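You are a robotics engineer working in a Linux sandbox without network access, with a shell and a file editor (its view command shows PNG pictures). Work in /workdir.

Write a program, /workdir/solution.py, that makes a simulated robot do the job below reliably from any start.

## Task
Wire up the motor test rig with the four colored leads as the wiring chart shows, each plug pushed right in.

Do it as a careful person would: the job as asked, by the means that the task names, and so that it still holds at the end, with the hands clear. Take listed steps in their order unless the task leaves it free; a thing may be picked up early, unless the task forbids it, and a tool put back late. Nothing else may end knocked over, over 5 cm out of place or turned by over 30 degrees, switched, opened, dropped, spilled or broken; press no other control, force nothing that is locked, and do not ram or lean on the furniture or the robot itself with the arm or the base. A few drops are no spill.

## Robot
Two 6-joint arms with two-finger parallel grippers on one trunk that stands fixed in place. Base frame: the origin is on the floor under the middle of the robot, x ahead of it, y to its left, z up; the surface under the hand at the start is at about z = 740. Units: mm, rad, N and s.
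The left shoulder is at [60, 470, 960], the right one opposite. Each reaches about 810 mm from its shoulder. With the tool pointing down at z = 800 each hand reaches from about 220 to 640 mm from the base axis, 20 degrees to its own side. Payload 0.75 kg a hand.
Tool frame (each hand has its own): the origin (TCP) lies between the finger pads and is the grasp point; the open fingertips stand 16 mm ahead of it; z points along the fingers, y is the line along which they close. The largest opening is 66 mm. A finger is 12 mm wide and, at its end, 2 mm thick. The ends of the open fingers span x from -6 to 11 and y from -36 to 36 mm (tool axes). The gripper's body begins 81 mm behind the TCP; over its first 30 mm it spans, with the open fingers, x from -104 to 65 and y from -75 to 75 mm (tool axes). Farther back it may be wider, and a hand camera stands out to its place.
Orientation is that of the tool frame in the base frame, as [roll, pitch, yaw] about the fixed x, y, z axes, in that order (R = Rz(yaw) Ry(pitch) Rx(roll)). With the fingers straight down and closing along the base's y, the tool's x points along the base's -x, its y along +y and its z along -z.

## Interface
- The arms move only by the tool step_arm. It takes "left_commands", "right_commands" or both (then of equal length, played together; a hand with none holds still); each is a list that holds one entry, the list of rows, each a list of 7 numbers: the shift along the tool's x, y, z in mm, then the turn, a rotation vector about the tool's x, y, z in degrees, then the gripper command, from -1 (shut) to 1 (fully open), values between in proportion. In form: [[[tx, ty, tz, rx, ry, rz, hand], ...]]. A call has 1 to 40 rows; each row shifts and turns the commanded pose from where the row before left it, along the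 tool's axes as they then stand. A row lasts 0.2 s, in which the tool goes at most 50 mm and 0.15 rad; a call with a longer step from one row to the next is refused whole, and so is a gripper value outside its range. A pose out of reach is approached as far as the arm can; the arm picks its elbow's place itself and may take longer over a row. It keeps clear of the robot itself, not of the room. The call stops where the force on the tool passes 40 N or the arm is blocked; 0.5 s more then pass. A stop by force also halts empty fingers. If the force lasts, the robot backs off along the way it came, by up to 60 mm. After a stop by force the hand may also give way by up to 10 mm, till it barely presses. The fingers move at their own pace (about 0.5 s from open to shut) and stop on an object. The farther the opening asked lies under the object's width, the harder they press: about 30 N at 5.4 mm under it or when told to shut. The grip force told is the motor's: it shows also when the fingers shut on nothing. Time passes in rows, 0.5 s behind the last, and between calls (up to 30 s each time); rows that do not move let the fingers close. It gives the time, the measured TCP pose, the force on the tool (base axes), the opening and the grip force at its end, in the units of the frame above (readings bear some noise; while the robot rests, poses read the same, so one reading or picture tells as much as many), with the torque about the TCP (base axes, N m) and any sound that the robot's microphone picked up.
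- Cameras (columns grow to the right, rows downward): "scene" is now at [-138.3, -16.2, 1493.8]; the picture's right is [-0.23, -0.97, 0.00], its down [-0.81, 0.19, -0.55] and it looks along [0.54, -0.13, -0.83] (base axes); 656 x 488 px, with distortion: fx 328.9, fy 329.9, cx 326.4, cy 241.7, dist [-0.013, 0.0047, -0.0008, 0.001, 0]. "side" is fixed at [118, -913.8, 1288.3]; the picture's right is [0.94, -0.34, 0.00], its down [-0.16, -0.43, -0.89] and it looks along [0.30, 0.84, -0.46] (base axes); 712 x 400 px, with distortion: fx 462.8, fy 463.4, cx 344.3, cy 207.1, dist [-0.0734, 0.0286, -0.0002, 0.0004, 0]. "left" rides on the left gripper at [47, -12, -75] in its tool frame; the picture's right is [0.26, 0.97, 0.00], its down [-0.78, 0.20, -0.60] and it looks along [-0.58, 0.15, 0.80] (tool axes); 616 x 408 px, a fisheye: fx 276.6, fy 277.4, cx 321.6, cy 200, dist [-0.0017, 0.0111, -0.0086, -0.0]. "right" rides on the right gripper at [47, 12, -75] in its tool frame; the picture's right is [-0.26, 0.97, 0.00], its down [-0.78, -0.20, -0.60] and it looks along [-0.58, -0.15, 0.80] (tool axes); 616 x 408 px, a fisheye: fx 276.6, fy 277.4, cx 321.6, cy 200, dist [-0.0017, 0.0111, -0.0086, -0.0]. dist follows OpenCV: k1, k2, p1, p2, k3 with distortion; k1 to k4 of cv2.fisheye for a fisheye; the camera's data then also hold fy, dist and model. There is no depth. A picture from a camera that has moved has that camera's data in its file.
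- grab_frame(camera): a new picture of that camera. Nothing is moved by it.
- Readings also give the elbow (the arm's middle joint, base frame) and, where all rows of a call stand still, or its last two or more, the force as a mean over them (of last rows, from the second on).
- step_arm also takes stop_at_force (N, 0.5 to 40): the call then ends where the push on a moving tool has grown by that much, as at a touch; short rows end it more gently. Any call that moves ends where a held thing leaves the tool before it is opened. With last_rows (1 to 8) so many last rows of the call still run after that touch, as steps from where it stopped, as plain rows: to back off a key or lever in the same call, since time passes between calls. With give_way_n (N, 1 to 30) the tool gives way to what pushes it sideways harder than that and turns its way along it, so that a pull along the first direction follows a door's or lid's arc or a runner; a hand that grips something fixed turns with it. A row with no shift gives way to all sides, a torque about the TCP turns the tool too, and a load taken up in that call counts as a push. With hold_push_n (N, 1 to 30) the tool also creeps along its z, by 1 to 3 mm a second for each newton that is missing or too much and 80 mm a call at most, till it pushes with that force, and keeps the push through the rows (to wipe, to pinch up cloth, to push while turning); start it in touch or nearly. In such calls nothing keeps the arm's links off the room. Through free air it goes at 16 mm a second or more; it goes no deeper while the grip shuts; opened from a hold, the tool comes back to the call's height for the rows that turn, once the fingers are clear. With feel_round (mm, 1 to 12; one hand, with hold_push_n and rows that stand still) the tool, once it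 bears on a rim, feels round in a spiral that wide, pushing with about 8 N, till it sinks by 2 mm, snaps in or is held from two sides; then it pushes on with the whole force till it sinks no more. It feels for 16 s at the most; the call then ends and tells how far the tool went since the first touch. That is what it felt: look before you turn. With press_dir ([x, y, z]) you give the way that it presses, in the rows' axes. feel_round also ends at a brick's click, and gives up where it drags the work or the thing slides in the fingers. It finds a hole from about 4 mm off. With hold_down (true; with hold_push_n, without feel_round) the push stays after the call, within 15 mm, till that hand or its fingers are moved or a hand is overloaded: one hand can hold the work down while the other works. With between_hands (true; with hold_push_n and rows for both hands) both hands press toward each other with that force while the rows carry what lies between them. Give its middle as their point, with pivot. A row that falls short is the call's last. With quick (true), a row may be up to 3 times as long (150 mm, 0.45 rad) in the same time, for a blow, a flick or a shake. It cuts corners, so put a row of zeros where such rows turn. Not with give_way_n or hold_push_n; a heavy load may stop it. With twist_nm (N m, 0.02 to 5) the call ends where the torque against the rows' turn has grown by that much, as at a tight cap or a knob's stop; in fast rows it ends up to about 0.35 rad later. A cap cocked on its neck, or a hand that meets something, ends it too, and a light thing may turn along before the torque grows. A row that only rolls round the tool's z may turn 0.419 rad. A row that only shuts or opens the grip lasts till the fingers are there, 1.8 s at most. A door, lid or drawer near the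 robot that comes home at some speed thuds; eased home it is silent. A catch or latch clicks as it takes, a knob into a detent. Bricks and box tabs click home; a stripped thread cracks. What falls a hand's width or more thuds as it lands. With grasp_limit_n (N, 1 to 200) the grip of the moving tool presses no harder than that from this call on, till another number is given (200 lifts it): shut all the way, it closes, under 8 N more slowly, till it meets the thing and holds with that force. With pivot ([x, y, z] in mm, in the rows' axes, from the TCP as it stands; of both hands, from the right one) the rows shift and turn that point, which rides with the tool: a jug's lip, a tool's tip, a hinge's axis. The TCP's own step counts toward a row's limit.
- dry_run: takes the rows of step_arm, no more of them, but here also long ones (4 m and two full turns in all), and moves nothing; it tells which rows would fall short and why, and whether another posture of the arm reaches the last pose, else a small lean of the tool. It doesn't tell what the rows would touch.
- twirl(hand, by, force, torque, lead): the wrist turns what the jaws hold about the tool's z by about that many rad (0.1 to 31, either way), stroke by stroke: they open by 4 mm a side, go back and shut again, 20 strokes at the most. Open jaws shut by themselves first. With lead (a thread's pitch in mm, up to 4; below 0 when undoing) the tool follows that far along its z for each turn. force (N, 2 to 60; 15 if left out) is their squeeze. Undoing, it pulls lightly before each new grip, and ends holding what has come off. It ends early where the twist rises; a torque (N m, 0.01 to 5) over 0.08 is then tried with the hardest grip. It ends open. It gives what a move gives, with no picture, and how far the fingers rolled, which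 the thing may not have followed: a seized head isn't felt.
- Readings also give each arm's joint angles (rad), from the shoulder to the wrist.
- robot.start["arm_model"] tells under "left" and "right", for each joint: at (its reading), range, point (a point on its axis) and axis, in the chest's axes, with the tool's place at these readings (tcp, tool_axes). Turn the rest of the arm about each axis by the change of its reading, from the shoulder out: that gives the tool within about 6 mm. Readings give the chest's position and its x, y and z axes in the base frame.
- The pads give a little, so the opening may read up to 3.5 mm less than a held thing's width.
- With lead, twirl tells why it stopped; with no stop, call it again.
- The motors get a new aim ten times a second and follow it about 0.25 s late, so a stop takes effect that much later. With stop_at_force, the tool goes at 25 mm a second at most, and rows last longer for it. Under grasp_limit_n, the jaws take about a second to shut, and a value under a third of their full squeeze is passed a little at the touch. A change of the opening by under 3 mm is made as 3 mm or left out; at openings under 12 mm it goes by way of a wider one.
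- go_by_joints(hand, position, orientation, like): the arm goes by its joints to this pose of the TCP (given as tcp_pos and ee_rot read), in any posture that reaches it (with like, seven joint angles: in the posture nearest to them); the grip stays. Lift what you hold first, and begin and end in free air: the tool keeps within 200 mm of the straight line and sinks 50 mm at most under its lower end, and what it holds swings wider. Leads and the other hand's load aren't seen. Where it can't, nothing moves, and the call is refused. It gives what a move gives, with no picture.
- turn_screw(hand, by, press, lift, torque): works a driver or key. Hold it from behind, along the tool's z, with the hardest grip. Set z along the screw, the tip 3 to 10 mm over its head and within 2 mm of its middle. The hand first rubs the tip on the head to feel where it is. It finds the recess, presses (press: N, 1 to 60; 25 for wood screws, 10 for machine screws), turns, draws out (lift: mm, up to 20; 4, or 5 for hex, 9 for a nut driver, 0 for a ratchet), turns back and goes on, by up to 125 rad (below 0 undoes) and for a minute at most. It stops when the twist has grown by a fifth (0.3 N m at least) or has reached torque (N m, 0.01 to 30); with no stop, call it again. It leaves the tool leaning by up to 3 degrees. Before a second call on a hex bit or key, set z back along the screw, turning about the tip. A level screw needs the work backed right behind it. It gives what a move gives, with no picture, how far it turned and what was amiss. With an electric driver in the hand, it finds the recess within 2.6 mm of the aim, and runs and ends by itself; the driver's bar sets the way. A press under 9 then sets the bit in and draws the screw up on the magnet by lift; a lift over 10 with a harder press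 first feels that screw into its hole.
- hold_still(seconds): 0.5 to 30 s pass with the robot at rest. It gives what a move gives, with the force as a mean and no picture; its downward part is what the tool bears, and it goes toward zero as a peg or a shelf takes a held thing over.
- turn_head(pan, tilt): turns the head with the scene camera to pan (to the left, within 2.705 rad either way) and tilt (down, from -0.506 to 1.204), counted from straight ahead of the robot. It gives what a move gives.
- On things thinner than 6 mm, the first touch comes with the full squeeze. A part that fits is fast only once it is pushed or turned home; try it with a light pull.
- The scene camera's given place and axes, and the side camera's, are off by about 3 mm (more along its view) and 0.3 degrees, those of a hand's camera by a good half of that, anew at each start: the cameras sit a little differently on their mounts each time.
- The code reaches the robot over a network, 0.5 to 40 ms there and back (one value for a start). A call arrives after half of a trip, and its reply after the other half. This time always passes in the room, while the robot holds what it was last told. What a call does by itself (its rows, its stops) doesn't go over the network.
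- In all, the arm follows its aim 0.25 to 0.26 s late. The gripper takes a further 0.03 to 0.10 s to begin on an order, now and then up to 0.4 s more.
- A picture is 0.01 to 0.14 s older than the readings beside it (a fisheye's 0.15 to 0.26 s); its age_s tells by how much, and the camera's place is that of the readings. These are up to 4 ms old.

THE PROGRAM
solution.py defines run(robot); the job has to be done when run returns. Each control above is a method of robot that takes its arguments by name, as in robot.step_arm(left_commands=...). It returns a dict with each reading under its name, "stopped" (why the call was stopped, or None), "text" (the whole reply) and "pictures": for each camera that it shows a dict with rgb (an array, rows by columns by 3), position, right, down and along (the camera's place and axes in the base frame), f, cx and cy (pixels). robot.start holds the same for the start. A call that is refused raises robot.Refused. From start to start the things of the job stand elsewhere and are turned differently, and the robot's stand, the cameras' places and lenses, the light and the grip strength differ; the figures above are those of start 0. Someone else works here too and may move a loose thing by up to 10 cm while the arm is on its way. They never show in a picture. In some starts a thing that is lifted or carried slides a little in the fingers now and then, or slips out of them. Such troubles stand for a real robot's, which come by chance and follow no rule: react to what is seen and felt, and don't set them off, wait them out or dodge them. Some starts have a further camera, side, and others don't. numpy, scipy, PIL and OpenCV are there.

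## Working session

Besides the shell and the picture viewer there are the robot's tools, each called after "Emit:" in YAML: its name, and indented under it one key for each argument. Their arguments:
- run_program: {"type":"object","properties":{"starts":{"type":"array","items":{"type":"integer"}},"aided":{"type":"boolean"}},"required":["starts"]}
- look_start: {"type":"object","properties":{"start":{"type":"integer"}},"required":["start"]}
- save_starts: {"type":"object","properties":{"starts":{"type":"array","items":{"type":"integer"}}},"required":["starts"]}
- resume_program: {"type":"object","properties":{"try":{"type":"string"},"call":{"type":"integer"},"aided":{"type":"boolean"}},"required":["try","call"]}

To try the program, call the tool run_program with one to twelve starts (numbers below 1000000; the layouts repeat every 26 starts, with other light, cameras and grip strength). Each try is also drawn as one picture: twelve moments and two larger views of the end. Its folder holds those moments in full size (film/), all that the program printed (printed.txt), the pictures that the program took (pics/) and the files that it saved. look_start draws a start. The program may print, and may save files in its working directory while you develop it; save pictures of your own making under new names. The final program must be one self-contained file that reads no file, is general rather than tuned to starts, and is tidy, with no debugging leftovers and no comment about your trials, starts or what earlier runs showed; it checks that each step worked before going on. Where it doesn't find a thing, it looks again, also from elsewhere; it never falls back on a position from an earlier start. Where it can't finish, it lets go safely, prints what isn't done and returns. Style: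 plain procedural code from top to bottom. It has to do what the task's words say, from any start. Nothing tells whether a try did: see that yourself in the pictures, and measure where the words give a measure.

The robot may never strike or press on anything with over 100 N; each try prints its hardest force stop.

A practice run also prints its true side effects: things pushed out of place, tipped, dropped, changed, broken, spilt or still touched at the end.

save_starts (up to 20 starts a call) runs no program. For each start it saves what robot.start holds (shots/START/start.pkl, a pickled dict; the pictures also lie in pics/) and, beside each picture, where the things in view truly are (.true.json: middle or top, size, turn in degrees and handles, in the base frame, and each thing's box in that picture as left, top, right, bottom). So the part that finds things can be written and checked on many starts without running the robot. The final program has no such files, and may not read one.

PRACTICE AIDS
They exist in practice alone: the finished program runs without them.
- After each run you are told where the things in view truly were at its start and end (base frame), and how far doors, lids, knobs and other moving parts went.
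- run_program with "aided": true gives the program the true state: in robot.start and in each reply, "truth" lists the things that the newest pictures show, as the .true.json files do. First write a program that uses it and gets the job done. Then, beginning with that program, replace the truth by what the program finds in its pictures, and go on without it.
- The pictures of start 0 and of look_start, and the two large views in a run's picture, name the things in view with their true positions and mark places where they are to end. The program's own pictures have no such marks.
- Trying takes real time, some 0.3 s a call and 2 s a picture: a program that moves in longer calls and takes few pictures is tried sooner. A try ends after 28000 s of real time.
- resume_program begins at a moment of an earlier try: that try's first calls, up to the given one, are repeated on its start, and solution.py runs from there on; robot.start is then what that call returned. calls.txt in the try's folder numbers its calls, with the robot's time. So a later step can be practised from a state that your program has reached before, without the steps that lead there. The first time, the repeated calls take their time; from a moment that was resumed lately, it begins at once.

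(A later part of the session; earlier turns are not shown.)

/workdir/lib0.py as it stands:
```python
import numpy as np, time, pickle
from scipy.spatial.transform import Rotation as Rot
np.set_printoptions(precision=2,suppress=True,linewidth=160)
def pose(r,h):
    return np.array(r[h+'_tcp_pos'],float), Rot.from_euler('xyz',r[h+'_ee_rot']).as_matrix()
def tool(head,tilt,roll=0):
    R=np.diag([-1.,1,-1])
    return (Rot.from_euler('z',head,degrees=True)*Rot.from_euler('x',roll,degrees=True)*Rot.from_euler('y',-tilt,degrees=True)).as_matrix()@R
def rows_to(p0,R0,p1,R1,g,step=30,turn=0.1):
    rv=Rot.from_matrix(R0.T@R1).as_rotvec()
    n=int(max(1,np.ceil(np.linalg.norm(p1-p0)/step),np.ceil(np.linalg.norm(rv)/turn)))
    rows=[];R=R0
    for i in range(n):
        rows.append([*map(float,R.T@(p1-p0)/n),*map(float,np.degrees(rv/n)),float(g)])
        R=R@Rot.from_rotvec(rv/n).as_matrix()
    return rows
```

View /workdir/v/a.png

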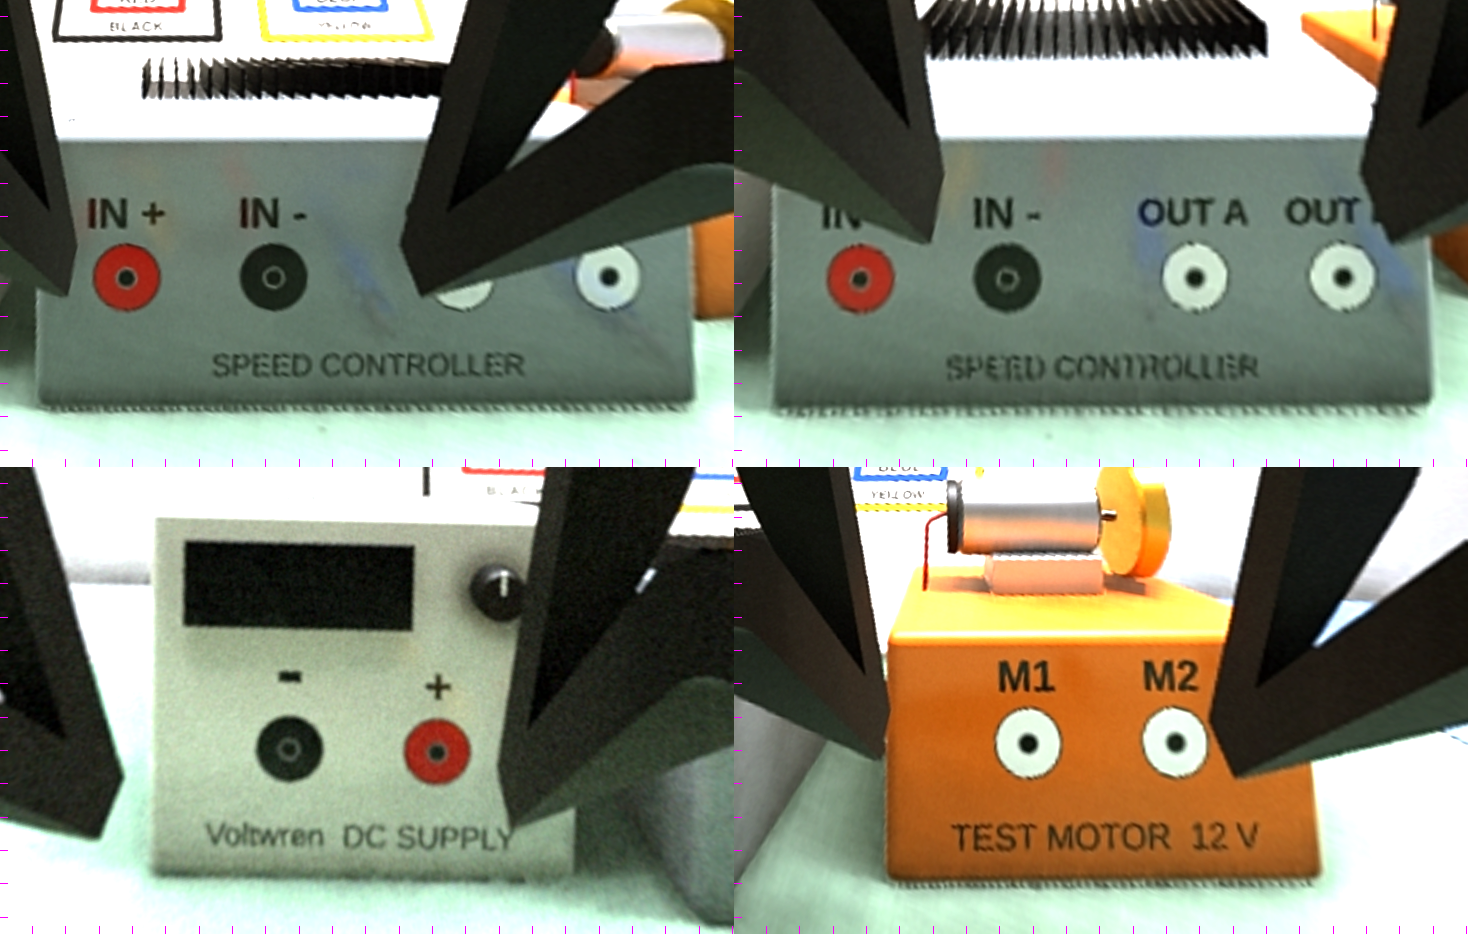

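```bash
cd /workdir; cat > kin0.py <<'E'
import numpy as np
from scipy.spatial.transform import Rotation as Rot
J=[0,1,3,4,5,6]
def rot(v): return Rot.from_rotvec(v).as_matrix()
class Arm:
    def __init__(s,start,h):
        m=start['arm_model'][h]; C=np.array(start['chest axes'],float).T; c=np.array(start['chest position'])
        s.at=np.array(m['at'])[J]; s.pt=np.array(m['point'])[J]@C.T+c; s.ax=np.array(m['axis'])[J]@C.T
        s.ax/=np.linalg.norm(s.ax,axis=1)[:,None]
        s.tcp=C@m['tcp']+c; R=C@np.array(m['tool_axes']).T; u,_,v=np.linalg.svd(R); s.R=u@v
        s.rng=np.array(m['range'])[J]
    def fk(s,q):
        R=np.eye(3);t=np.zeros(3);A=[];P=[]
        for i in range(6):
            a=R@s.ax[i];p=R@s.pt[i]+t;A.append(a);P.append(p)
            Q=rot(a*(q[i]-s.at[i])); R=Q@R; t=Q@(t-p)+p
        p=R@s.tcp+t; A=np.array(A);P=np.array(P)
        return p,R@s.R,np.vstack([np.cross(A,p-P).T,A.T])
    def ik(s,p,R,q):
        q=np.array(q,float)
        for i in range(30):
            a,B,Jc=s.fk(q); e=np.r_[p-a,Rot.from_matrix(R@B.T).as_rotvec()]
            d=np.linalg.solve(Jc,e); q+=d*min(1,.3/(np.abs(d).max()+1e-12))
            if np.abs(d).max()<1e-6:break
        return q
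E
cat > /tmp/j.py <<'E'
import sys; sys.path.insert(0,'/workdir')
from kin0 import *; from lib0 import *
st=pickle.load(open('shots/0/start.pkl','rb')); log=[r for r in pickle.load(open('runs/003_start0/log.pkl','rb')) if 't' in r]
C=[('left',[330,330,950],tool(0,30)),('right',[330,-380,950],tool(0,30)),('left',[430,100,860],tool(0,30)),('left',[470,100,810],tool(0,35)),('left',[330,330,950],tool(0,30)),('right',[430,-95,860],tool(0,30)),('right',[470,-50,810],tool(0,35)),('right',[470,-140,810],tool(0,35)),('right',[470,-290,860],tool(0,35)),('right',[520,-290,810],tool(0,35)),('right',[430,-349,860],tool(10,30)),('right',[430,-349,800],tool(10,30)),('right',[430,-349,850],tool(10,30))]
np.set_printoptions(precision=1)
last={h:np.array(st[h+'_joint angles'])[J] for h in('left','right')}
for (h,p,R),r in zip(C,log):
    A=Arm(st,h); q=np.array(r[h+'_joint angles'])[J]; a,B,_=A.fk(q); pm,Rm=pose(r,h)
    qc=A.ik(np.array(p,float),R,q); qm=A.ik(pm,Rm,q)
    print(h[0],'fk-read',a-pm,'qm-q',(qm-q)*1e3,'qc-qm',(qc-qm)*1e3,'dq',((q-last[h])*1e3).round()); last[h]=q
E
python3 /tmp/j.py
```

```text
l fk-read [-0.4 -0.1  0.3] qm-q [-1.7  1.   0.3  0.2 -2.6 -0.8] qc-qm [  0.8 -10.1   7.  -23.5   3.5  11.5] dq [ -303. -1052.  1674.  -473.  -993.    -2.]
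r fk-read [-0.5  0.1 -0.6] qm-q [-1.3 -0.1 -1.6  0.6  0.  -0.2] qc-qm [  5.6 -11.2   9.4 -12.7  -4.9  15.8] dq [   9. -394.  707. -372. -750.  248.]
l fk-read [-0.6 -0.5  0.2] qm-q [-2.   0.2  0.1  1.7 -1.1 -3.3] qc-qm [ 4.4 18.  -7.  -7.4 -0.1  6.9] dq [ 249.  843. -791. -126.   62.  328.]
l fk-read [-0.4 -0.3 -0.7] qm-q [-1.3 -1.9  1.1  0.7 -1.2 -0.1] qc-qm [ -3.5  17.3  -6.9 -15.6  -6.4  13.6] dq [ -36.  157.  -52. -188. -111.  145.]
l fk-read [-0.7  0.1 -0.7] qm-q [-2.  -0.8 -1.2  0.5 -1.9 -1.9] qc-qm [ -3.9 -10.3   4.6  -2.8  11.8  -4.4] dq [-208. -998.  847.  293.   40. -456.]
r fk-read [-0.3 -0.1  0.4] qm-q [-0.1  1.5 -0.9 -1.1 -0.5 -0.4] qc-qm [  2.3  16.7 -20.8   9.6   4.5  -5.8] dq [ 462.  956. -877. -237.  117.  608.]
r fk-read [ 0.   0.2 -0.2] qm-q [ 0.6  0.3 -0.9 -1.5  2.9  1.4] qc-qm [  0.9  13.7 -20.    6.6  -5.4  -1.5] dq [  12.  262. -260. -117.   -4.   87.]
r fk-read [ 0.  -0.1 -0.1] qm-q [-0.  -0.1 -0.6  2.1  0.3 -1. ] qc-qm [ -5.7 -31.8   5.    4.7  -9.7  -2.8] dq [-110. -147.  358. -156. -194.  113.]
r fk-read [-0.3 -0.  -0. ] qm-q [-0.9  0.2 -0.5  1.7 -1.5 -1.9] qc-qm [ -2.1 -25.7   8.9   4.2  -4.2  -0.2] dq [-296. -354.  398.  -26. -204. -199.]
r fk-read [-0.6  0.2 -0.5] qm-q [-0.2 -0.  -2.1  2.1  2.3 -2. ] qc-qm [ -2.5  15.8 -12.3  -6.2  -6.   10.1] dq [ -67.  183. -136. -113.  -77.   69.]
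r fk-read [-0.5 -0.1 -0.3] qm-q [-0.9  0.3 -1.   2.5 -1.2 -3.8] qc-qm [ -2.7 -19.2   3.2   8.2   3.6  -5.6] dq [-115. -352.  346.  618.  -71. -842.]
r fk-read [-0.4 -0.7 -0.6] qm-q [ 1.9 -0.6 -0.8 -9.9  1.  10.2] qc-qm [  1.6  15.   10.  -72.8  -3.4  65.1] dq [  -7.  152.   26. -941. -150.  960.]
r fk-read [ 0.  -0.   0.3] qm-q [-0.3  1.1 -0.7  4.6  0.6 -6.9] qc-qm [  3.7 -24.6  -5.5  -6.9   7.    7.3] dq [   0. -119.   -9.  890.  111. -904.]
```

```bash
cd /workdir; cat > solution.py <<'E'
import sys; sys.path.insert(0,'/workdir')
from lib0 import *
from kin0 import *
def run(robot):
    r=robot.start; h='right'
    A=Arm(r,h); log=[]
    cmd={h:pose(r,h) for h in('left','right')}
    def go(p,R,g=1,hold=0,**kw):
        rows=rows_to(*cmd[h],np.array(p,float),R,g)+[[0,0,0,0,0,0,g]]*hold
        r=robot.step_arm(**{h+'_commands':[rows]},**kw)
        cmd[h]=(np.array(p,float),R)
        q=np.array(r[h+'_joint angles'])[J]
        qm=A.ik(*pose(r,h),q); qc=A.ik(*cmd[h],q)
        log.append((qc,qm,pose(r,h),cmd[h],r[h+'_contact_force']))
        return qc,qm,r
    qc,qm,r=go([470,-150,850],tool(0,20))
    for j in range(6):
        d=[3,6,5,4,4,4][j]*1e-3
        for s in [1]*8+[-1]*14+[1]*6:
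            qc=qc.copy(); qc[j]+=s*d
            _,qm,r=go(*A.fk(qc)[:2])
    pickle.dump(log,open('log.pkl','wb'))
    p=np.array([400,-270,800.]); R=tool(0,20)
    go([400,-270,850],R);go(p,R)
    _,_,r=go(p-[0,0,70],R,stop_at_force=6); print(r['text'])
    for i in range(3):
        r=robot.step_arm(right_commands=[[[0,0,0,0,0,0,1]]]); print(r['right_tcp_pos'],r['right_contact_force'])
    r=robot.step_arm(right_commands=[[[0,0,-40,0,0,0,1]]]); print(r['right_tcp_pos'],r['right_contact_force'])
    print(robot.dry_run(right_commands=[[[0,0,-40,0,0,0,1],[-600,0,0,0,0,0,1]]]))
E
```

```text
(no output)
```

Emit:
run_program:
  starts: [0]

```text
start 0: the program ran to its end; ended at 137 s after 177 calls; force stops 0; side effects: none; picture: runs/004_start0/film.png
truly, at the start (base frame, mm): red lead middle [295.0, -43.0, 744.0]; red plug middle [400.0, 11.0, 745.0], turned -85.0 degrees; red plug middle [407.0, -79.0, 745.0], turned -85.0 degrees; black lead middle [343.0, -412.0, 743.0]; black plug middle [441.0, -349.0, 745.0], turned -80.0 degrees; black plug middle [458.0, -437.0, 745.0], turned -80.0 degrees; yellow lead middle [312.0, 26.0, 743.0]; yellow plug middle [426.0, 53.0, 745.0], turned -99.0 degrees; yellow plug middle [412.0, -36.0, 745.0], turned -99.0 degrees; blue lead middle [359.0, -179.0, 743.0]; blue plug middle [459.0, -117.0, 745.0], turned -81.0 degrees; blue plug middle [473.0, -206.0, 745.0], turned -81.0 degrees; bench supply middle [590.0, 99.0, 796.0], turned -89.0 degrees; speed controller middle [584.0, -95.0, 789.0], turned -90.0 degrees; motor stand middle [630.0, -294.0, 806.0], turned -84.0 degrees; distance sensor middle [468.0, 375.0, 763.0], turned -90.0 degrees
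truly, at the end (base frame, mm): red lead middle [295.0, -43.0, 744.0]; red plug middle [400.0, 11.0, 745.0], turned -85.0 degrees; red plug middle [407.0, -79.0, 745.0], turned -85.0 degrees; black lead middle [343.0, -412.0, 743.0]; black plug middle [441.0, -349.0, 745.0], turned -80.0 degrees; black plug middle [458.0, -437.0, 745.0], turned -80.0 degrees; yellow lead middle [312.0, 26.0, 743.0]; yellow plug middle [426.0, 53.0, 745.0], turned -99.0 degrees; yellow plug middle [412.0, -36.0, 745.0], turned -99.0 degrees; blue lead middle [359.0, -179.0, 743.0]; blue plug middle [459.0, -117.0, 745.0], turned -81.0 degrees; blue plug middle [473.0, -206.0, 745.0], turned -81.0 degrees; motor stand middle [630.0, -294.0, 806.0], turned -84.0 degrees; speed controller middle [584.0, -95.0, 789.0], turned -90.0 degrees; bench supply middle [590.0, 99.0, 796.0], turned -89.0 degrees; distance sensor middle [468.0, 375.0, 763.0], turned -90.0 degrees
t: 133.9
left_tcp_pos: [353.3, 21.1, 988.2]
left_ee_rot: [3.129, -0.009, 3.14]
left_contact_force: [0.6, -0.4, -0.2]
left_wrist_torque: [-0.04, -0.01, -0.01]
left_opening: 66.0
left_gripper_force: 0.0
left_joint angles: [0.991, 0.719, 0.0, 0.714, 0.002, 1.724, 0.99]
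left_elbow: [193.1, 267.0, 1147.1]
right_tcp_pos: [402.8, -269.5, 757.8]
right_ee_rot: [3.138, 0.358, -3.14]
right_contact_force: [-0.1, 1.6, 1.4]
right_wrist_torque: [0.28, -0.01, 0.06]
right_opening: 66.0
right_gripper_force: 0.1
right_joint angles: [0.632, 0.456, 0.0, 2.152, -0.724, 0.312, 1.299]
right_elbow: [210.0, -359.8, 1203.0]
right joints allow a turn about the tool's z of: [1.745, -4.363]
chest position: [-0.2, -0.1, 959.9]
chest axes: [[1.0, 0.0, 0.0001], [0.0, 1.0, -0.0001], [-0.0001, 0.0001, 1.0]]
head pan, tilt: [-0.23, 0.984]
stopped in row 3 (right hand): the force on the tool changed by as much as was asked; the commanded pose now lies on the row's line, as far along as the tool got
[402.5, -269.8, 757.8] [4.6, 1.7, 3.7]
[402.1, -269.9, 757.7] [2.0, 0.8, 0.6]
[402.0, -269.9, 757.7] [1.8, 1.2, 0.4]
[388.4, -271.9, 788.1] [3.5, 2.8, -3.4]
{'stopped': None, 'text': 'right hand would fall short: row 2 (row 2: the arm is stretched; short by 280.0 mm and 0.0 rad; no clear posture reaches the last pose from here)', 'right hand would fall short': 'row 2 (row 2: the arm is stretched; short by 280.0 mm and 0.0 rad; no clear posture reaches the last pose from here)', 'pictures': {}}
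```

```bash
cd /workdir; python3 -c "import matplotlib; print(matplotlib.__version__)"; python3 -c "
import pickle,numpy as np
np.set_printoptions(precision=1,suppress=True,linewidth=220)
L=pickle.load(open('runs/004_start0/log.pkl','rb'))
qc=np.array([l[0] for l in L]);qm=np.array([l[1] for l in L])
for j in range(6):
    s=slice(28*j,28*j+29)
    print(j,'cmd',((qc[s,j]-qc[28*j,j])*1e3).round().astype(int)); print('  q  ',((qm[s,j]-qc[28*j,j])*1e3).round().astype(int)); print('  others drift',(qm[28*j+28]-qm[28*j])*1e3, 'err',(qc[28*j+28]-qm[28*j+28])*1e3)
"
```

```text
0 cmd [  0   3   6   9  12  15  18  21  24  21  18  15  12   9   6   3   0  -3  -6  -9 -12 -15 -18 -15 -12  -9  -6  -3   0]
  q   [ -3  -1   3   6   9  13  16  18  22  22  22  19  15  12   8   7   3   2  -5  -7 -10 -13 -13 -14 -14 -12 -11  -6  -2]
  others drift [  0.7  13.4 -20.7  -5.    0.5   1.4] err [ 2.2  1.3  1.9  3.1 -2.1  0.2]
1 cmd [  0   6  12  18  24  30  36  42  48  42  36  30  24  18  12   6   0  -6 -12 -18 -24 -30 -36 -30 -24 -18 -12  -6   0]
  q   [-1 -2  7  8 16 18 27 32 41 41 42 41 41 41 41 40 35 29 24 16 12  3 -1 -1 -1 -2 -3 -2 -3]
  others drift [ 0.4 -1.6  4.5  2.  -4.  -1.4] err [ 1.8  2.8 -2.5  1.1  1.8  1.6]
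2 cmd [  0   5  10  15  20  25  30  35  40  35  30  25  20  15  10   5   0  -5 -10 -15 -20 -25 -30 -25 -20 -15 -10  -5   0]
  q   [  3   3   8  13  16  23  27  32  40  39  39  31  23  22  15  13   6   4  -5  -9 -12 -13 -22 -23 -21 -19 -16  -7  -7]
  others drift [-0.1  3.9 -9.3 -2.4  2.4  2.3] err [ 1.9 -1.   6.8  3.5 -0.6 -0.8]
3 cmd [  0   4   8  12  16  20  24  28  32  28  24  20  16  12   8   4   0  -4  -8 -12 -16 -20 -24 -20 -16 -12  -8  -4   0]
  q   [ -4  -3  -3  11  11  11  12  26  28  30  22  17  17  14  14  10   8 -11 -12 -10 -15 -19 -18 -21 -21 -19 -17 -12 -14]
  others drift [  0.6   2.    6.7 -10.   -2.4   2.7] err [ 1.3 -3.   0.1 13.5  1.8 -3.5]
4 cmd [  0   4   8  12  16  20  24  28  32  28  24  20  16  12   8   4   0  -4  -8 -12 -16 -20 -24 -20 -16 -12  -8  -4   0]
  q   [ -2  -3  11  11  12  20  19  22  30  34  28  28  18  19  11   9   4   4  -4  -4  -7 -12 -17 -17 -16 -16  -5  -6  -6]
  others drift [ 0.   0.7  1.9 12.8 -4.3 -6.3] err [ 1.3 -3.7 -1.8  0.7  6.   2.8]
5 cmd [  0   4   8  12  16  20  24  28  32  28  24  20  16  12   8   4   0  -4  -8 -12 -16 -20 -24 -20 -16 -12  -8  -4   0]
  q   [ -3   1   8   8  11  21  20  30  29  29  27  26  21  20  14  10   6   1  -1  -5  -6 -11 -17 -18 -18 -18  -7  -7  -1]
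  others drift [ 0.1  1.7 -0.8 -5.8  9.8  1.4] err [ 1.2 -5.4 -1.1  6.5 -3.7  1.4]Traceback (most recent call last):
  File "<string>", line 1, in <module>
    import matplotlib; print(matplotlib.__version__)
    ^^^^^^^^^^^^^^^^^
ModuleNotFoundError: No module named 'matplotlib'
```

```bash
cd /workdir; cat > solution.py <<'E'
import sys; sys.path.insert(0,'/workdir')
from lib0 import *
from kin0 import *
def run(robot):
    r=robot.start; st=r
    A={h:Arm(r,h) for h in('left','right')}
    cmd={h:pose(r,h) for h in A}; log=[]; last=[r]
    T={}
    def go(h,p,R,g=1):
        rows=rows_to(*cmd[h],np.array(p,float),R,g,45,.14)
        last[0]=robot.step_arm(**{h+'_commands':[rows]}); cmd[h]=(np.array(p,float),R)
    def look(c,tag):
        r=robot.grab_frame(camera=c); rd={k:v for k,v in last[0].items() if k not in('pictures','truth','text')}
        log.append((c,tag,r['pictures'][c],rd,r['truth']))
        return r
    def ok(h,p,R):
        w=np.array(p)-200*R[:,2]-[60,470 if h=='left' else -470,960]
        return np.linalg.norm(w)<590
    park={'left':[300,420,1000],'right':[300,-420,1000]}
    for h in A: go(h,park[h],tool(0,15))
    last[0]=robot.turn_head(pan=0,tilt=.85)
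    tr=look('scene','survey')['truth']
    rng=np.random.default_rng(int(r['left_tcp_pos'][0]*10))
    for h in A:
        sg=1 if h=='left' else -1
        for t in tr:
            if t['name'] in('bench supply','speed controller','motor stand'):
                a=t['yaw']+90; n=np.array([np.cos(np.radians(a)),np.sin(np.radians(a)),0]); l=np.array([-n[1],n[0],0])
                for back,z,u in((110,870,0),(70,835,rng.choice([-1,1])*(22 if t['size'][0]<150 else rng.choice([28,72])))):
                    p=np.array([*t['centre'][:2],z])-n*(62+back)+l*u
                    for roll in(0,-20*sg):
                        R=tool(a,20,roll)
                        if ok(h,p,R):
                            go(h,p,R); look(h,t['name']); break
        for t in tr:
            if 'plug' in t['name'] and rng.random()<.6:
                p=np.array([*t['centre'][:2],815.]); R=tool(t['yaw']+90,20)
                if ok(h,p,R) and t['centre'][1]*sg>-20:
                    go(h,p+[0,0,60],R); go(h,p,R); look(h,t['name'])
        go(h,park[h],tool(0,15))
    pickle.dump((st['arm_model'],log),open('log.pkl','wb'))
E
```

```text
(no output)
```

Emit:
run_program:
  starts: [0,2,3,7,9,13,18,19,21,23]
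  aided: true

```text
start 0: the program ran to its end; ended at 27 s after 24 calls; force stops 0; side effects: none; picture: runs/005_start0/film.png
truly, at the start (base frame, mm): red lead middle [295.0, -43.0, 744.0]; red plug middle [400.0, 11.0, 745.0], turned -85.0 degrees; red plug middle [407.0, -79.0, 745.0], turned -85.0 degrees; black lead middle [343.0, -412.0, 743.0]; black plug middle [441.0, -349.0, 745.0], turned -80.0 degrees; black plug middle [458.0, -437.0, 745.0], turned -80.0 degrees; yellow lead middle [312.0, 26.0, 743.0]; yellow plug middle [426.0, 53.0, 745.0], turned -99.0 degrees; yellow plug middle [412.0, -36.0, 745.0], turned -99.0 degrees; blue lead middle [359.0, -179.0, 743.0]; blue plug middle [459.0, -117.0, 745.0], turned -81.0 degrees; blue plug middle [473.0, -206.0, 745.0], turned -81.0 degrees; bench supply middle [590.0, 99.0, 796.0], turned -89.0 degrees; speed controller middle [584.0, -95.0, 789.0], turned -90.0 degrees; motor stand middle [630.0, -294.0, 806.0], turned -84.0 degrees; distance sensor middle [468.0, 375.0, 763.0], turned -90.0 degrees
truly, at the end (base frame, mm): red lead middle [295.0, -43.0, 744.0]; red plug middle [400.0, 11.0, 745.0], turned -85.0 degrees; red plug middle [407.0, -79.0, 745.0], turned -85.0 degrees; black lead middle [343.0, -412.0, 743.0]; black plug middle [441.0, -349.0, 745.0], turned -80.0 degrees; black plug middle [458.0, -437.0, 745.0], turned -80.0 degrees; yellow lead middle [312.0, 26.0, 743.0]; yellow plug middle [426.0, 53.0, 745.0], turned -99.0 degrees; yellow plug middle [412.0, -36.0, 745.0], turned -99.0 degrees; blue lead middle [359.0, -179.0, 743.0]; blue plug middle [459.0, -117.0, 745.0], turned -81.0 degrees; blue plug middle [473.0, -206.0, 745.0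], turned -81.0 degrees; rover controller middle [339.0, 403.0, 749.0], turned -98.0 degrees; gear motor middle [338.0, 498.0, 751.0], turned -175.0 degrees; distance sensor middle [468.0, 375.0, 763.0], turned -90.0 degrees; lithium cell middle [474.0, 432.0, 755.0], turned -90.0 degrees

start 2: the program ran to its end; ended at 22 s after 21 calls; force stops 0; side effects: none; picture: runs/005_start2/film.png
truly, at the start (base frame, mm): red lead middle [267.0, 127.0, 743.0]; red plug middle [383.0, 112.0, 745.0], turned -120.0 degrees; red plug middle [338.0, 34.0, 745.0], turned -120.0 degrees; black lead middle [359.0, -348.0, 743.0]; black plug middle [429.0, -253.0, 745.0], turned -59.0 degrees; black plug middle [476.0, -331.0, 745.0], turned -59.0 degrees; yellow lead middle [304.0, 310.0, 743.0]; yellow plug middle [420.0, 297.0, 745.0], turned -119.0 degrees; yellow plug middle [377.0, 218.0, 745.0], turned -119.0 degrees; blue lead middle [314.0, -152.0, 743.0]; blue plug middle [401.0, -73.0, 745.0], turned -70.0 degrees; blue plug middle [431.0, -157.0, 745.0], turned -70.0 degrees; speed controller middle [532.0, -7.0, 789.0], turned -91.0 degrees; bench supply middle [569.0, 204.0, 796.0], turned -67.0 degrees; motor stand middle [568.0, -216.0, 806.0], turned -103.0 degrees; distance sensor middle [418.0, 475.0, 763.0], turned -90.0 degrees
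truly, at the end (base frame, mm): red lead middle [267.0, 127.0, 743.0]; red plug middle [383.0, 112.0, 745.0], turned -120.0 degrees; red plug middle [338.0, 34.0, 745.0], turned -120.0 degrees; black lead middle [359.0, -348.0, 743.0]; black plug middle [429.0, -253.0, 745.0], turned -59.0 degrees; black plug middle [476.0, -331.0, 745.0], turned -59.0 degrees; yellow lead middle [304.0, 310.0, 743.0]; yellow plug middle [420.0, 297.0, 745.0], turned -119.0 degrees; yellow plug middle [377.0, 218.0, 745.0], turned -119.0 degrees; blue lead middle [314.0, -152.0, 743.0]; blue plug middle [401.0, -73.0, 745.0], turned -70.0 degrees; blue plug middle [431.0, -157.0, 745.0], turned -70.0 degrees; distance sensor middle [418.0, 475.0, 763.0], turned -90.0 degrees; rover controller middle [289.0, 503.0, 749.0], turned -98.0 degrees; lithium cell middle [424.0, 532.0, 755.0], turned -90.0 degrees; rover wheel middle [498.0, 478.0, 775.0], turned -180.0 degrees
truly, parts that move: motor pinion turns from 0 (shut) to 360 (open) degrees: 0 at the start, 0 to 0 on the way, 0 at the end

start 3: the program ran to its end; ended at 32 s after 30 calls; force stops 0; side effects: none; picture: runs/005_start3/film.png
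truly, at the start (base frame, mm): red lead middle [324.0, 43.0, 744.0]; red plug middle [431.0, 90.0, 745.0], turned -88.0 degrees; red plug middle [433.0, 0.0, 745.0], turned -89.0 degrees; black lead middle [260.0, -199.0, 743.0]; black plug middle [376.0, -218.0, 745.0], turned -122.0 degrees; black plug middle [328.0, -294.0, 745.0], turned -122.0 degrees; yellow lead middle [316.0, 277.0, 743.0]; yellow plug middle [432.0, 259.0, 745.0], turned -121.0 degrees; yellow plug middle [385.0, 182.0, 745.0], turned -121.0 degrees; blue lead middle [309.0, 15.0, 743.0]; blue plug middle [422.0, 51.0, 745.0], turned -91.0 degrees; blue plug middle [412.0, -39.0, 745.0], turned -97.0 degrees; bench supply middle [569.0, 198.0, 796.0], turned -85.0 degrees; speed controller middle [563.0, 3.0, 789.0], turned -89.0 degrees; distance sensor middle [418.0, 475.0, 763.0], turned -90.0 degrees; motor stand middle [544.0, -236.0, 806.0], turned -116.0 degrees
truly, at the end (base frame, mm): red lead middle [324.0, 43.0, 744.0]; red plug middle [431.0, 90.0, 745.0], turned -88.0 degrees; red plug middle [433.0, 0.0, 745.0], turned -89.0 degrees; black lead middle [260.0, -199.0, 743.0]; black plug middle [376.0, -218.0, 745.0], turned -122.0 degrees; black plug middle [328.0, -294.0, 745.0], turned -122.0 degrees; yellow lead middle [316.0, 277.0, 743.0]; yellow plug middle [432.0, 259.0, 745.0], turned -121.0 degrees; yellow plug middle [385.0, 182.0, 745.0], turned -121.0 degrees; blue lead middle [309.0, 15.0, 743.0]; blue plug middle [422.0, 51.0, 745.0], turned -91.0 degrees; blue plug middle [412.0, -39.0, 745.0], turned -97.0 degrees; distance sensor middle [418.0, 475.0, 763.0], turned -90.0 degrees; rover controller middle [289.0, 503.0, 749.0], turned -98.0 degrees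; red thumb nut middle [434.0, -608.0, 837.0], turned -90.0 degrees; lithium cell middle [424.0, 532.0, 755.0], turned -90.0 degrees
truly, parts that move: motor pinion turns from 0 (shut) to 360 (open) degrees: 0 at the start, 0 to 0 on the way, 0 at the end

start 7: the program ran to its end; ended at 25 s after 24 calls; force stops 0; side effects: none; picture: runs/005_start7/film.png
truly, at the start (base frame, mm): red lead middle [325.0, -36.0, 743.0]; red plug middle [409.0, 46.0, 745.0], turned -68.0 degrees; red plug middle [442.0, -38.0, 745.0], turned -68.0 degrees; black lead middle [359.0, -257.0, 744.0]; black plug middle [474.0, -284.0, 745.0], turned -125.0 degrees; black plug middle [421.0, -357.0, 745.0], turned -126.0 degrees; yellow lead middle [361.0, 251.0, 743.0]; yellow plug middle [478.0, 266.0, 745.0], turned -105.0 degrees; yellow plug middle [455.0, 179.0, 745.0], turned -105.0 degrees; blue lead middle [367.0, -181.0, 743.0]; blue plug middle [479.0, -144.0, 745.0], turned -94.0 degrees; blue plug middle [470.0, -233.0, 746.0], turned -95.0 degrees; bench supply middle [597.0, 157.0, 796.0], turned -89.0 degrees; speed controller middle [606.0, -52.0, 789.0], turned -98.0 degrees; distance sensor middle [468.0, 425.0, 763.0], turned -90.0 degrees; rover controller middle [339.0, 453.0, 749.0], turned -98.0 degrees
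truly, at the end (base frame, mm): red lead middle [325.0, -36.0, 743.0]; red plug middle [409.0, 46.0, 745.0], turned -68.0 degrees; red plug middle [442.0, -38.0, 745.0], turned -68.0 degrees; black lead middle [359.0, -257.0, 744.0]; black plug middle [474.0, -284.0, 745.0], turned -125.0 degrees; black plug middle [421.0, -357.0, 745.0], turned -126.0 degrees; yellow lead middle [361.0, 251.0, 743.0]; yellow plug middle [478.0, 266.0, 745.0], turned -105.0 degrees; yellow plug middle [455.0, 179.0, 745.0], turned -105.0 degrees; blue lead middle [367.0, -181.0, 743.0]; blue plug middle [479.0, -144.0, 745.0], turned -94.0 degrees; blue plug middle [470.0, -233.0, 746.0], turned -95.0 degrees; rover controller middle [339.0, 453.0, 749.0], turned -98.0 degrees; gear motor middle [338.0, 548.0, 751.0], turned -175.0 degrees; distance sensor middle [468.0, 425.0, 763.0], turned -90.0 degrees; lithium cell middle [474.0, 482.0, 755.0], turned -90.0 degrees

start 9: the program ran to its end; ended at 22 s after 21 calls; force stops 0; side effects: none; picture: runs/005_start9/film.png
truly, at the start (base frame, mm): red lead middle [248.0, 163.0, 743.0]; red plug middle [365.0, 148.0, 745.0], turned -120.0 degrees; red plug middle [320.0, 70.0, 745.0], turned -120.0 degrees; black lead middle [244.0, -226.0, 743.0]; black plug middle [340.0, -159.0, 745.0], turned -78.0 degrees; black plug middle [359.0, -247.0, 745.0], turned -78.0 degrees; yellow lead middle [241.0, 303.0, 743.0]; yellow plug middle [358.0, 296.0, 745.0], turned -116.0 degrees; yellow plug middle [319.0, 215.0, 745.0], turned -116.0 degrees; blue lead middle [253.0, -16.0, 743.0]; blue plug middle [370.0, -30.0, 745.0], turned -120.0 degrees; blue plug middle [325.0, -108.0, 745.0], turned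 -120.0 degrees; bench supply middle [515.0, 250.0, 796.0], turned -97.0 degrees; motor stand middle [516.0, -170.0, 806.0], turned -104.0 degrees; speed controller middle [514.0, 52.0, 789.0], turned -93.0 degrees; distance sensor middle [368.0, 525.0, 763.0], turned -90.0 degrees
truly, at the end (base frame, mm): red lead middle [248.0, 163.0, 743.0]; red plug middle [365.0, 148.0, 745.0], turned -120.0 degrees; red plug middle [320.0, 70.0, 745.0], turned -120.0 degrees; black lead middle [244.0, -226.0, 743.0]; black plug middle [340.0, -159.0, 745.0], turned -78.0 degrees; black plug middle [359.0, -247.0, 745.0], turned -78.0 degrees; yellow lead middle [241.0, 303.0, 743.0]; yellow plug middle [358.0, 296.0, 745.0], turned -116.0 degrees; yellow plug middle [319.0, 215.0, 745.0], turned -116.0 degrees; blue lead middle [253.0, -16.0, 743.0]; blue plug middle [370.0, -30.0, 745.0], turned -120.0 degrees; blue plug middle [325.0, -108.0, 745.0], turned -120.0 degrees; red thumb nut middle [384.0, -558.0, 837.0], turned -90.0 degrees; distance sensor middle [368.0, 525.0, 763.0], turned -90.0 degrees; rover wheel middle [448.0, 528.0, 775.0], turned -180.0 degrees; motor pinion middle [384.0, -588.0, 781.0], turned to 0.0 degrees (shut 0.0, open 360.0)
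truly, parts that move: motor pinion turns from 0 (shut) to 360 (open) degrees: 0 at the start, 0 to 0 on the way, 0 at the end

start 13: the program ran to its end; ended at 24 s after 24 calls; force stops 0; side effects: none; picture: runs/005_start13/film.png
truly, at the start (base frame, mm): red lead middle [242.0, -18.0, 744.0]; red plug middle [329.0, 53.0, 745.0], turned -70.0 degrees; red plug middle [359.0, -12.0, 745.0], turned -67.0 degrees; black lead middle [262.0, -164.0, 743.0]; black plug middle [370.0, -119.0, 745.0], turned -90.0 degrees; black plug middle [370.0, -209.0, 745.0], turned -90.0 degrees; yellow lead middle [293.0, 205.0, 743.0]; yellow plug middle [403.0, 247.0, 745.0], turned -92.0 degrees; yellow plug middle [400.0, 157.0, 745.0], turned -92.0 degrees; blue lead middle [278.0, -24.0, 743.0]; blue plug middle [394.0, 8.0, 745.0], turned -97.0 degrees; blue plug middle [376.0, -85.0, 745.0], turned -96.0 degrees; bench supply middle [526.0, 162.0, 796.0], turned -85.0 degrees; speed controller middle [536.0, -42.0, 789.0], turned -83.0 degrees; motor stand middle [548.0, -251.0, 806.0], turned -108.0 degrees; distance sensor middle [418.0, 425.0, 763.0], turned -90.0 degrees
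truly, at the end (base frame, mm): red lead middle [242.0, -18.0, 744.0]; red plug middle [329.0, 53.0, 745.0], turned -70.0 degrees; red plug middle [359.0, -12.0, 745.0], turned -67.0 degrees; black lead middle [262.0, -164.0, 743.0]; black plug middle [370.0, -119.0, 745.0], turned -90.0 degrees; black plug middle [370.0, -209.0, 745.0], turned -90.0 degrees; yellow lead middle [293.0, 205.0, 743.0]; yellow plug middle [403.0, 247.0, 745.0], turned -92.0 degrees; yellow plug middle [400.0, 157.0, 745.0], turned -92.0 degrees; blue lead middle [278.0, -24.0, 743.0]; blue plug middle [394.0, 8.0, 745.0], turned -97.0 degrees; blue plug middle [376.0, -85.0, 745.0], turned -96.0 degrees; rover controller middle [289.0, 453.0, 749.0], turned -98.0 degrees; distance sensor middle [418.0, 425.0, 763.0], turned -90.0 degrees; lithium cell middle [424.0, 482.0, 755.0], turned -90.0 degrees; gear motor middle [288.0, 548.0, 751.0], turned -175.0 degrees
truly, parts that move: motor pinion turns from 0 (shut) to 360 (open) degrees: 0 at the start, 0 to 0 on the way, 0 at the end

start 18: the program ran to its end; ended at 22 s after 21 calls; force stops 0; side effects: none; picture: runs/005_start18/film.png
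truly, at the start (base frame, mm): red lead middle [272.0, 150.0, 744.0]; red plug middle [385.0, 167.0, 745.0], turned -102.0 degrees; red plug middle [372.0, 95.0, 745.0], turned -99.0 degrees; black lead middle [308.0, -201.0, 743.0]; black plug middle [408.0, -139.0, 745.0], turned -81.0 degrees; black plug middle [422.0, -228.0, 745.0], turned -81.0 degrees; yellow lead middle [313.0, 167.0, 743.0]; yellow plug middle [413.0, 229.0, 745.0], turned -82.0 degrees; yellow plug middle [427.0, 140.0, 745.0], turned -81.0 degrees; blue lead middle [307.0, -7.0, 743.0]; blue plug middle [424.0, 7.0, 745.0], turned -106.0 degrees; blue plug middle [399.0, -80.0, 745.0], turned -106.0 degrees; bench supply middle [557.0, 284.0, 796.0], turned -56.0 degrees; motor stand middle [554.0, -155.0, 806.0], turned -94.0 degrees; speed controller middle [559.0, 54.0, 789.0], turned -83.0 degrees; distance sensor middle [418.0, 525.0, 763.0], turned -90.0 degrees
truly, at the end (base frame, mm): red lead middle [272.0, 150.0, 744.0]; red plug middle [385.0, 167.0, 745.0], turned -102.0 degrees; red plug middle [372.0, 95.0, 745.0], turned -99.0 degrees; black lead middle [308.0, -201.0, 743.0]; black plug middle [408.0, -139.0, 745.0], turned -81.0 degrees; black plug middle [422.0, -228.0, 745.0], turned -81.0 degrees; yellow lead middle [313.0, 167.0, 743.0]; yellow plug middle [413.0, 229.0, 745.0], turned -82.0 degrees; yellow plug middle [427.0, 140.0, 745.0], turned -81.0 degrees; blue lead middle [307.0, -7.0, 743.0]; blue plug middle [424.0, 7.0, 745.0], turned -106.0 degrees; blue plug middle [399.0, -80.0, 745.0], turned -106.0 degrees; red thumb nut middle [434.0, -558.0, 837.0], turned -90.0 degrees; distance sensor middle [418.0, 525.0, 763.0], turned -90.0 degrees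; rover controller middle [289.0, 553.0, 749.0], turned -98.0 degrees; motor pinion middle [434.0, -588.0, 781.0], turned to 0.0 degrees (shut 0.0, open 360.0)
truly, parts that move: motor pinion turns from 0 (shut) to 360 (open) degrees: 0 at the start, 0 to 0 on the way, 0 at the end

start 19: the program ran to its end; ended at 32 s after 33 calls; force stops 0; side effects: none; picture: runs/005_start19/film.png
truly, at the start (base frame, mm): red lead middle [341.0, 180.0, 743.0]; red plug middle [446.0, 232.0, 745.0], turned -86.0 degrees; red plug middle [452.0, 143.0, 745.0], turned -86.0 degrees; black lead middle [264.0, -73.0, 743.0]; black plug middle [350.0, 6.0, 745.0], turned -69.0 degrees; black plug middle [381.0, -77.0, 746.0], turned -71.0 degrees; yellow lead middle [360.0, 333.0, 743.0]; yellow plug middle [475.0, 359.0, 745.0], turned -100.0 degrees; yellow plug middle [459.0, 270.0, 745.0], turned -100.0 degrees; blue lead middle [374.0, -116.0, 743.0]; blue plug middle [429.0, -12.0, 745.0], turned -51.0 degrees; blue plug middle [486.0, -82.0, 745.0], turned -51.0 degrees; bench supply middle [611.0, 304.0, 796.0], turned -100.0 degrees; speed controller middle [599.0, 102.0, 789.0], turned -90.0 degrees; distance sensor middle [468.0, 575.0, 763.0], turned -90.0 degrees; motor stand middle [614.0, -114.0, 806.0], turned -94.0 degrees
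truly, at the end (base frame, mm): red lead middle [341.0, 180.0, 743.0]; red plug middle [446.0, 232.0, 745.0], turned -86.0 degrees; red plug middle [452.0, 143.0, 745.0], turned -86.0 degrees; black lead middle [264.0, -73.0, 743.0]; black plug middle [350.0, 6.0, 745.0], turned -69.0 degrees; black plug middle [381.0, -77.0, 746.0], turned -71.0 degrees; yellow lead middle [360.0, 333.0, 743.0]; yellow plug middle [475.0, 359.0, 745.0], turned -100.0 degrees; yellow plug middle [459.0, 270.0, 745.0], turned -100.0 degrees; blue lead middle [374.0, -116.0, 743.0]; blue plug middle [429.0, -12.0, 745.0], turned -51.0 degrees; blue plug middle [486.0, -82.0, 745.0], turned -51.0 degrees; red thumb nut middle [484.0, -508.0, 837.0], turned -90.0 degrees; motor pinion middle [484.0, -538.0, 781.0], turned to 0.0 degrees (shut 0.0, open 360.0); bridge bar middle [484.0, -610.0, 826.0], turned -90.0 degrees; rover controller middle [339.0, 603.0, 749.0], turned -98.0 degrees
truly, parts that move: motor pinion turns from 0 (shut) to 360 (open) degrees: 0 at the start, 0 to 0 on the way, 0 at the end

start 21: the program ran to its end; ended at 26 s after 24 calls; force stops 0; side effects: none; picture: runs/005_start21/film.png
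truly, at the start (base frame, mm): red lead middle [348.0, -7.0, 745.0]; red plug middle [440.0, 61.0, 745.0], turned -76.0 degrees; red plug middle [463.0, -26.0, 745.0], turned -76.0 degrees; black lead middle [316.0, -364.0, 743.0]; black plug middle [396.0, -278.0, 745.0], turned -65.0 degrees; black plug middle [434.0, -360.0, 745.0], turned -65.0 degrees; yellow lead middle [250.0, 90.0, 742.0]; yellow plug middle [363.0, 121.0, 745.0], turned -97.0 degrees; yellow plug middle [352.0, 32.0, 745.0], turned -97.0 degrees; blue lead middle [325.0, -168.0, 743.0]; blue plug middle [421.0, -100.0, 745.0], turned -77.0 degrees; blue plug middle [440.0, -188.0, 745.0], turned -77.0 degrees; bench supply middle [585.0, 158.0, 796.0], turned -74.0 degrees; motor stand middle [585.0, -284.0, 806.0], turned -112.0 degrees; speed controller middle [621.0, -59.0, 789.0], turned -87.0 degrees
truly, at the end (base frame, mm): red lead middle [348.0, -7.0, 745.0]; red plug middle [440.0, 61.0, 745.0], turned -76.0 degrees; red plug middle [463.0, -26.0, 745.0], turned -76.0 degrees; black lead middle [316.0, -364.0, 743.0]; black plug middle [396.0, -278.0, 745.0], turned -65.0 degrees; black plug middle [434.0, -360.0, 745.0], turned -65.0 degrees; yellow lead middle [250.0, 90.0, 742.0]; yellow plug middle [363.0, 121.0, 745.0], turned -97.0 degrees; yellow plug middle [352.0, 32.0, 745.0], turned -97.0 degrees; blue lead middle [325.0, -168.0, 743.0]; blue plug middle [421.0, -100.0, 745.0], turned -77.0 degrees; blue plug middle [440.0, -188.0, 745.0], turned -77.0 degrees; rover controller middle [339.0, 453.0, 749.0], turned -98.0 degrees; gear motor middle [338.0, 548.0, 751.0], turned -175.0 degrees; distance sensor middle [468.0, 425.0, 763.0], turned -90.0 degrees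; lithium cell middle [474.0, 482.0, 755.0], turned -90.0 degrees
truly, parts that move: motor pinion turns from 0 (shut) to 360 (open) degrees: 0 at the start, 0 to 0 on the way, 0 at the end

start 23: the program ran to its end; ended at 27 s after 24 calls; force stops 0; side effects: none; picture: runs/005_start23/film.png
truly, at the start (base frame, mm): red lead middle [305.0, 143.0, 743.0]; red plug middle [417.0, 177.0, 745.0], turned -96.0 degrees; red plug middle [408.0, 88.0, 745.0], turned -96.0 degrees; black lead middle [330.0, -233.0, 743.0]; black plug middle [419.0, -157.0, 745.0], turned -72.0 degrees; black plug middle [447.0, -242.0, 745.0], turned -72.0 degrees; yellow lead middle [392.0, 392.0, 743.0]; yellow plug middle [509.0, 403.0, 745.0], turned -107.0 degrees; yellow plug middle [482.0, 317.0, 745.0], turned -107.0 degrees; blue lead middle [359.0, -12.0, 743.0]; blue plug middle [476.0, -3.0, 745.0], turned -108.0 degrees; blue plug middle [448.0, -88.0, 745.0], turned -108.0 degrees; bench supply middle [619.0, 244.0, 796.0], turned -94.0 degrees; speed controller middle [587.0, 50.0, 789.0], turned -90.0 degrees; motor stand middle [625.0, -148.0, 806.0], turned -96.0 degrees; distance sensor middle [468.0, 525.0, 763.0], turned -90.0 degrees
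truly, at the end (base frame, mm): red lead middle [305.0, 143.0, 743.0]; red plug middle [417.0, 177.0, 745.0], turned -96.0 degrees; red plug middle [408.0, 88.0, 745.0], turned -96.0 degrees; black lead middle [330.0, -233.0, 743.0]; black plug middle [419.0, -157.0, 745.0], turned -72.0 degrees; black plug middle [447.0, -242.0, 745.0], turned -72.0 degrees; yellow lead middle [392.0, 392.0, 743.0]; yellow plug middle [509.0, 403.0, 745.0], turned -107.0 degrees; yellow plug middle [482.0, 317.0, 745.0], turned -107.0 degrees; blue lead middle [359.0, -12.0, 743.0]; blue plug middle [476.0, -3.0, 745.0], turned -108.0 degrees; blue plug middle [448.0, -88.0, 745.0], turned -108.0 degrees; rover controller middle [339.0, 553.0, 749.0], turned -98.0 degrees; distance sensor middle [468.0, 525.0, 763.0], turned -90.0 degrees; lithium cell middle [474.0, 582.0, 755.0], turned -90.0 degrees; bridge bar middle [484.0, -660.0, 826.0], turned -90.0 degrees
truly, parts that move: motor pinion turns from 0 (shut) to 360 (open) degrees: 0 at the start, 0 to 0 on the way, 0 at the end
```

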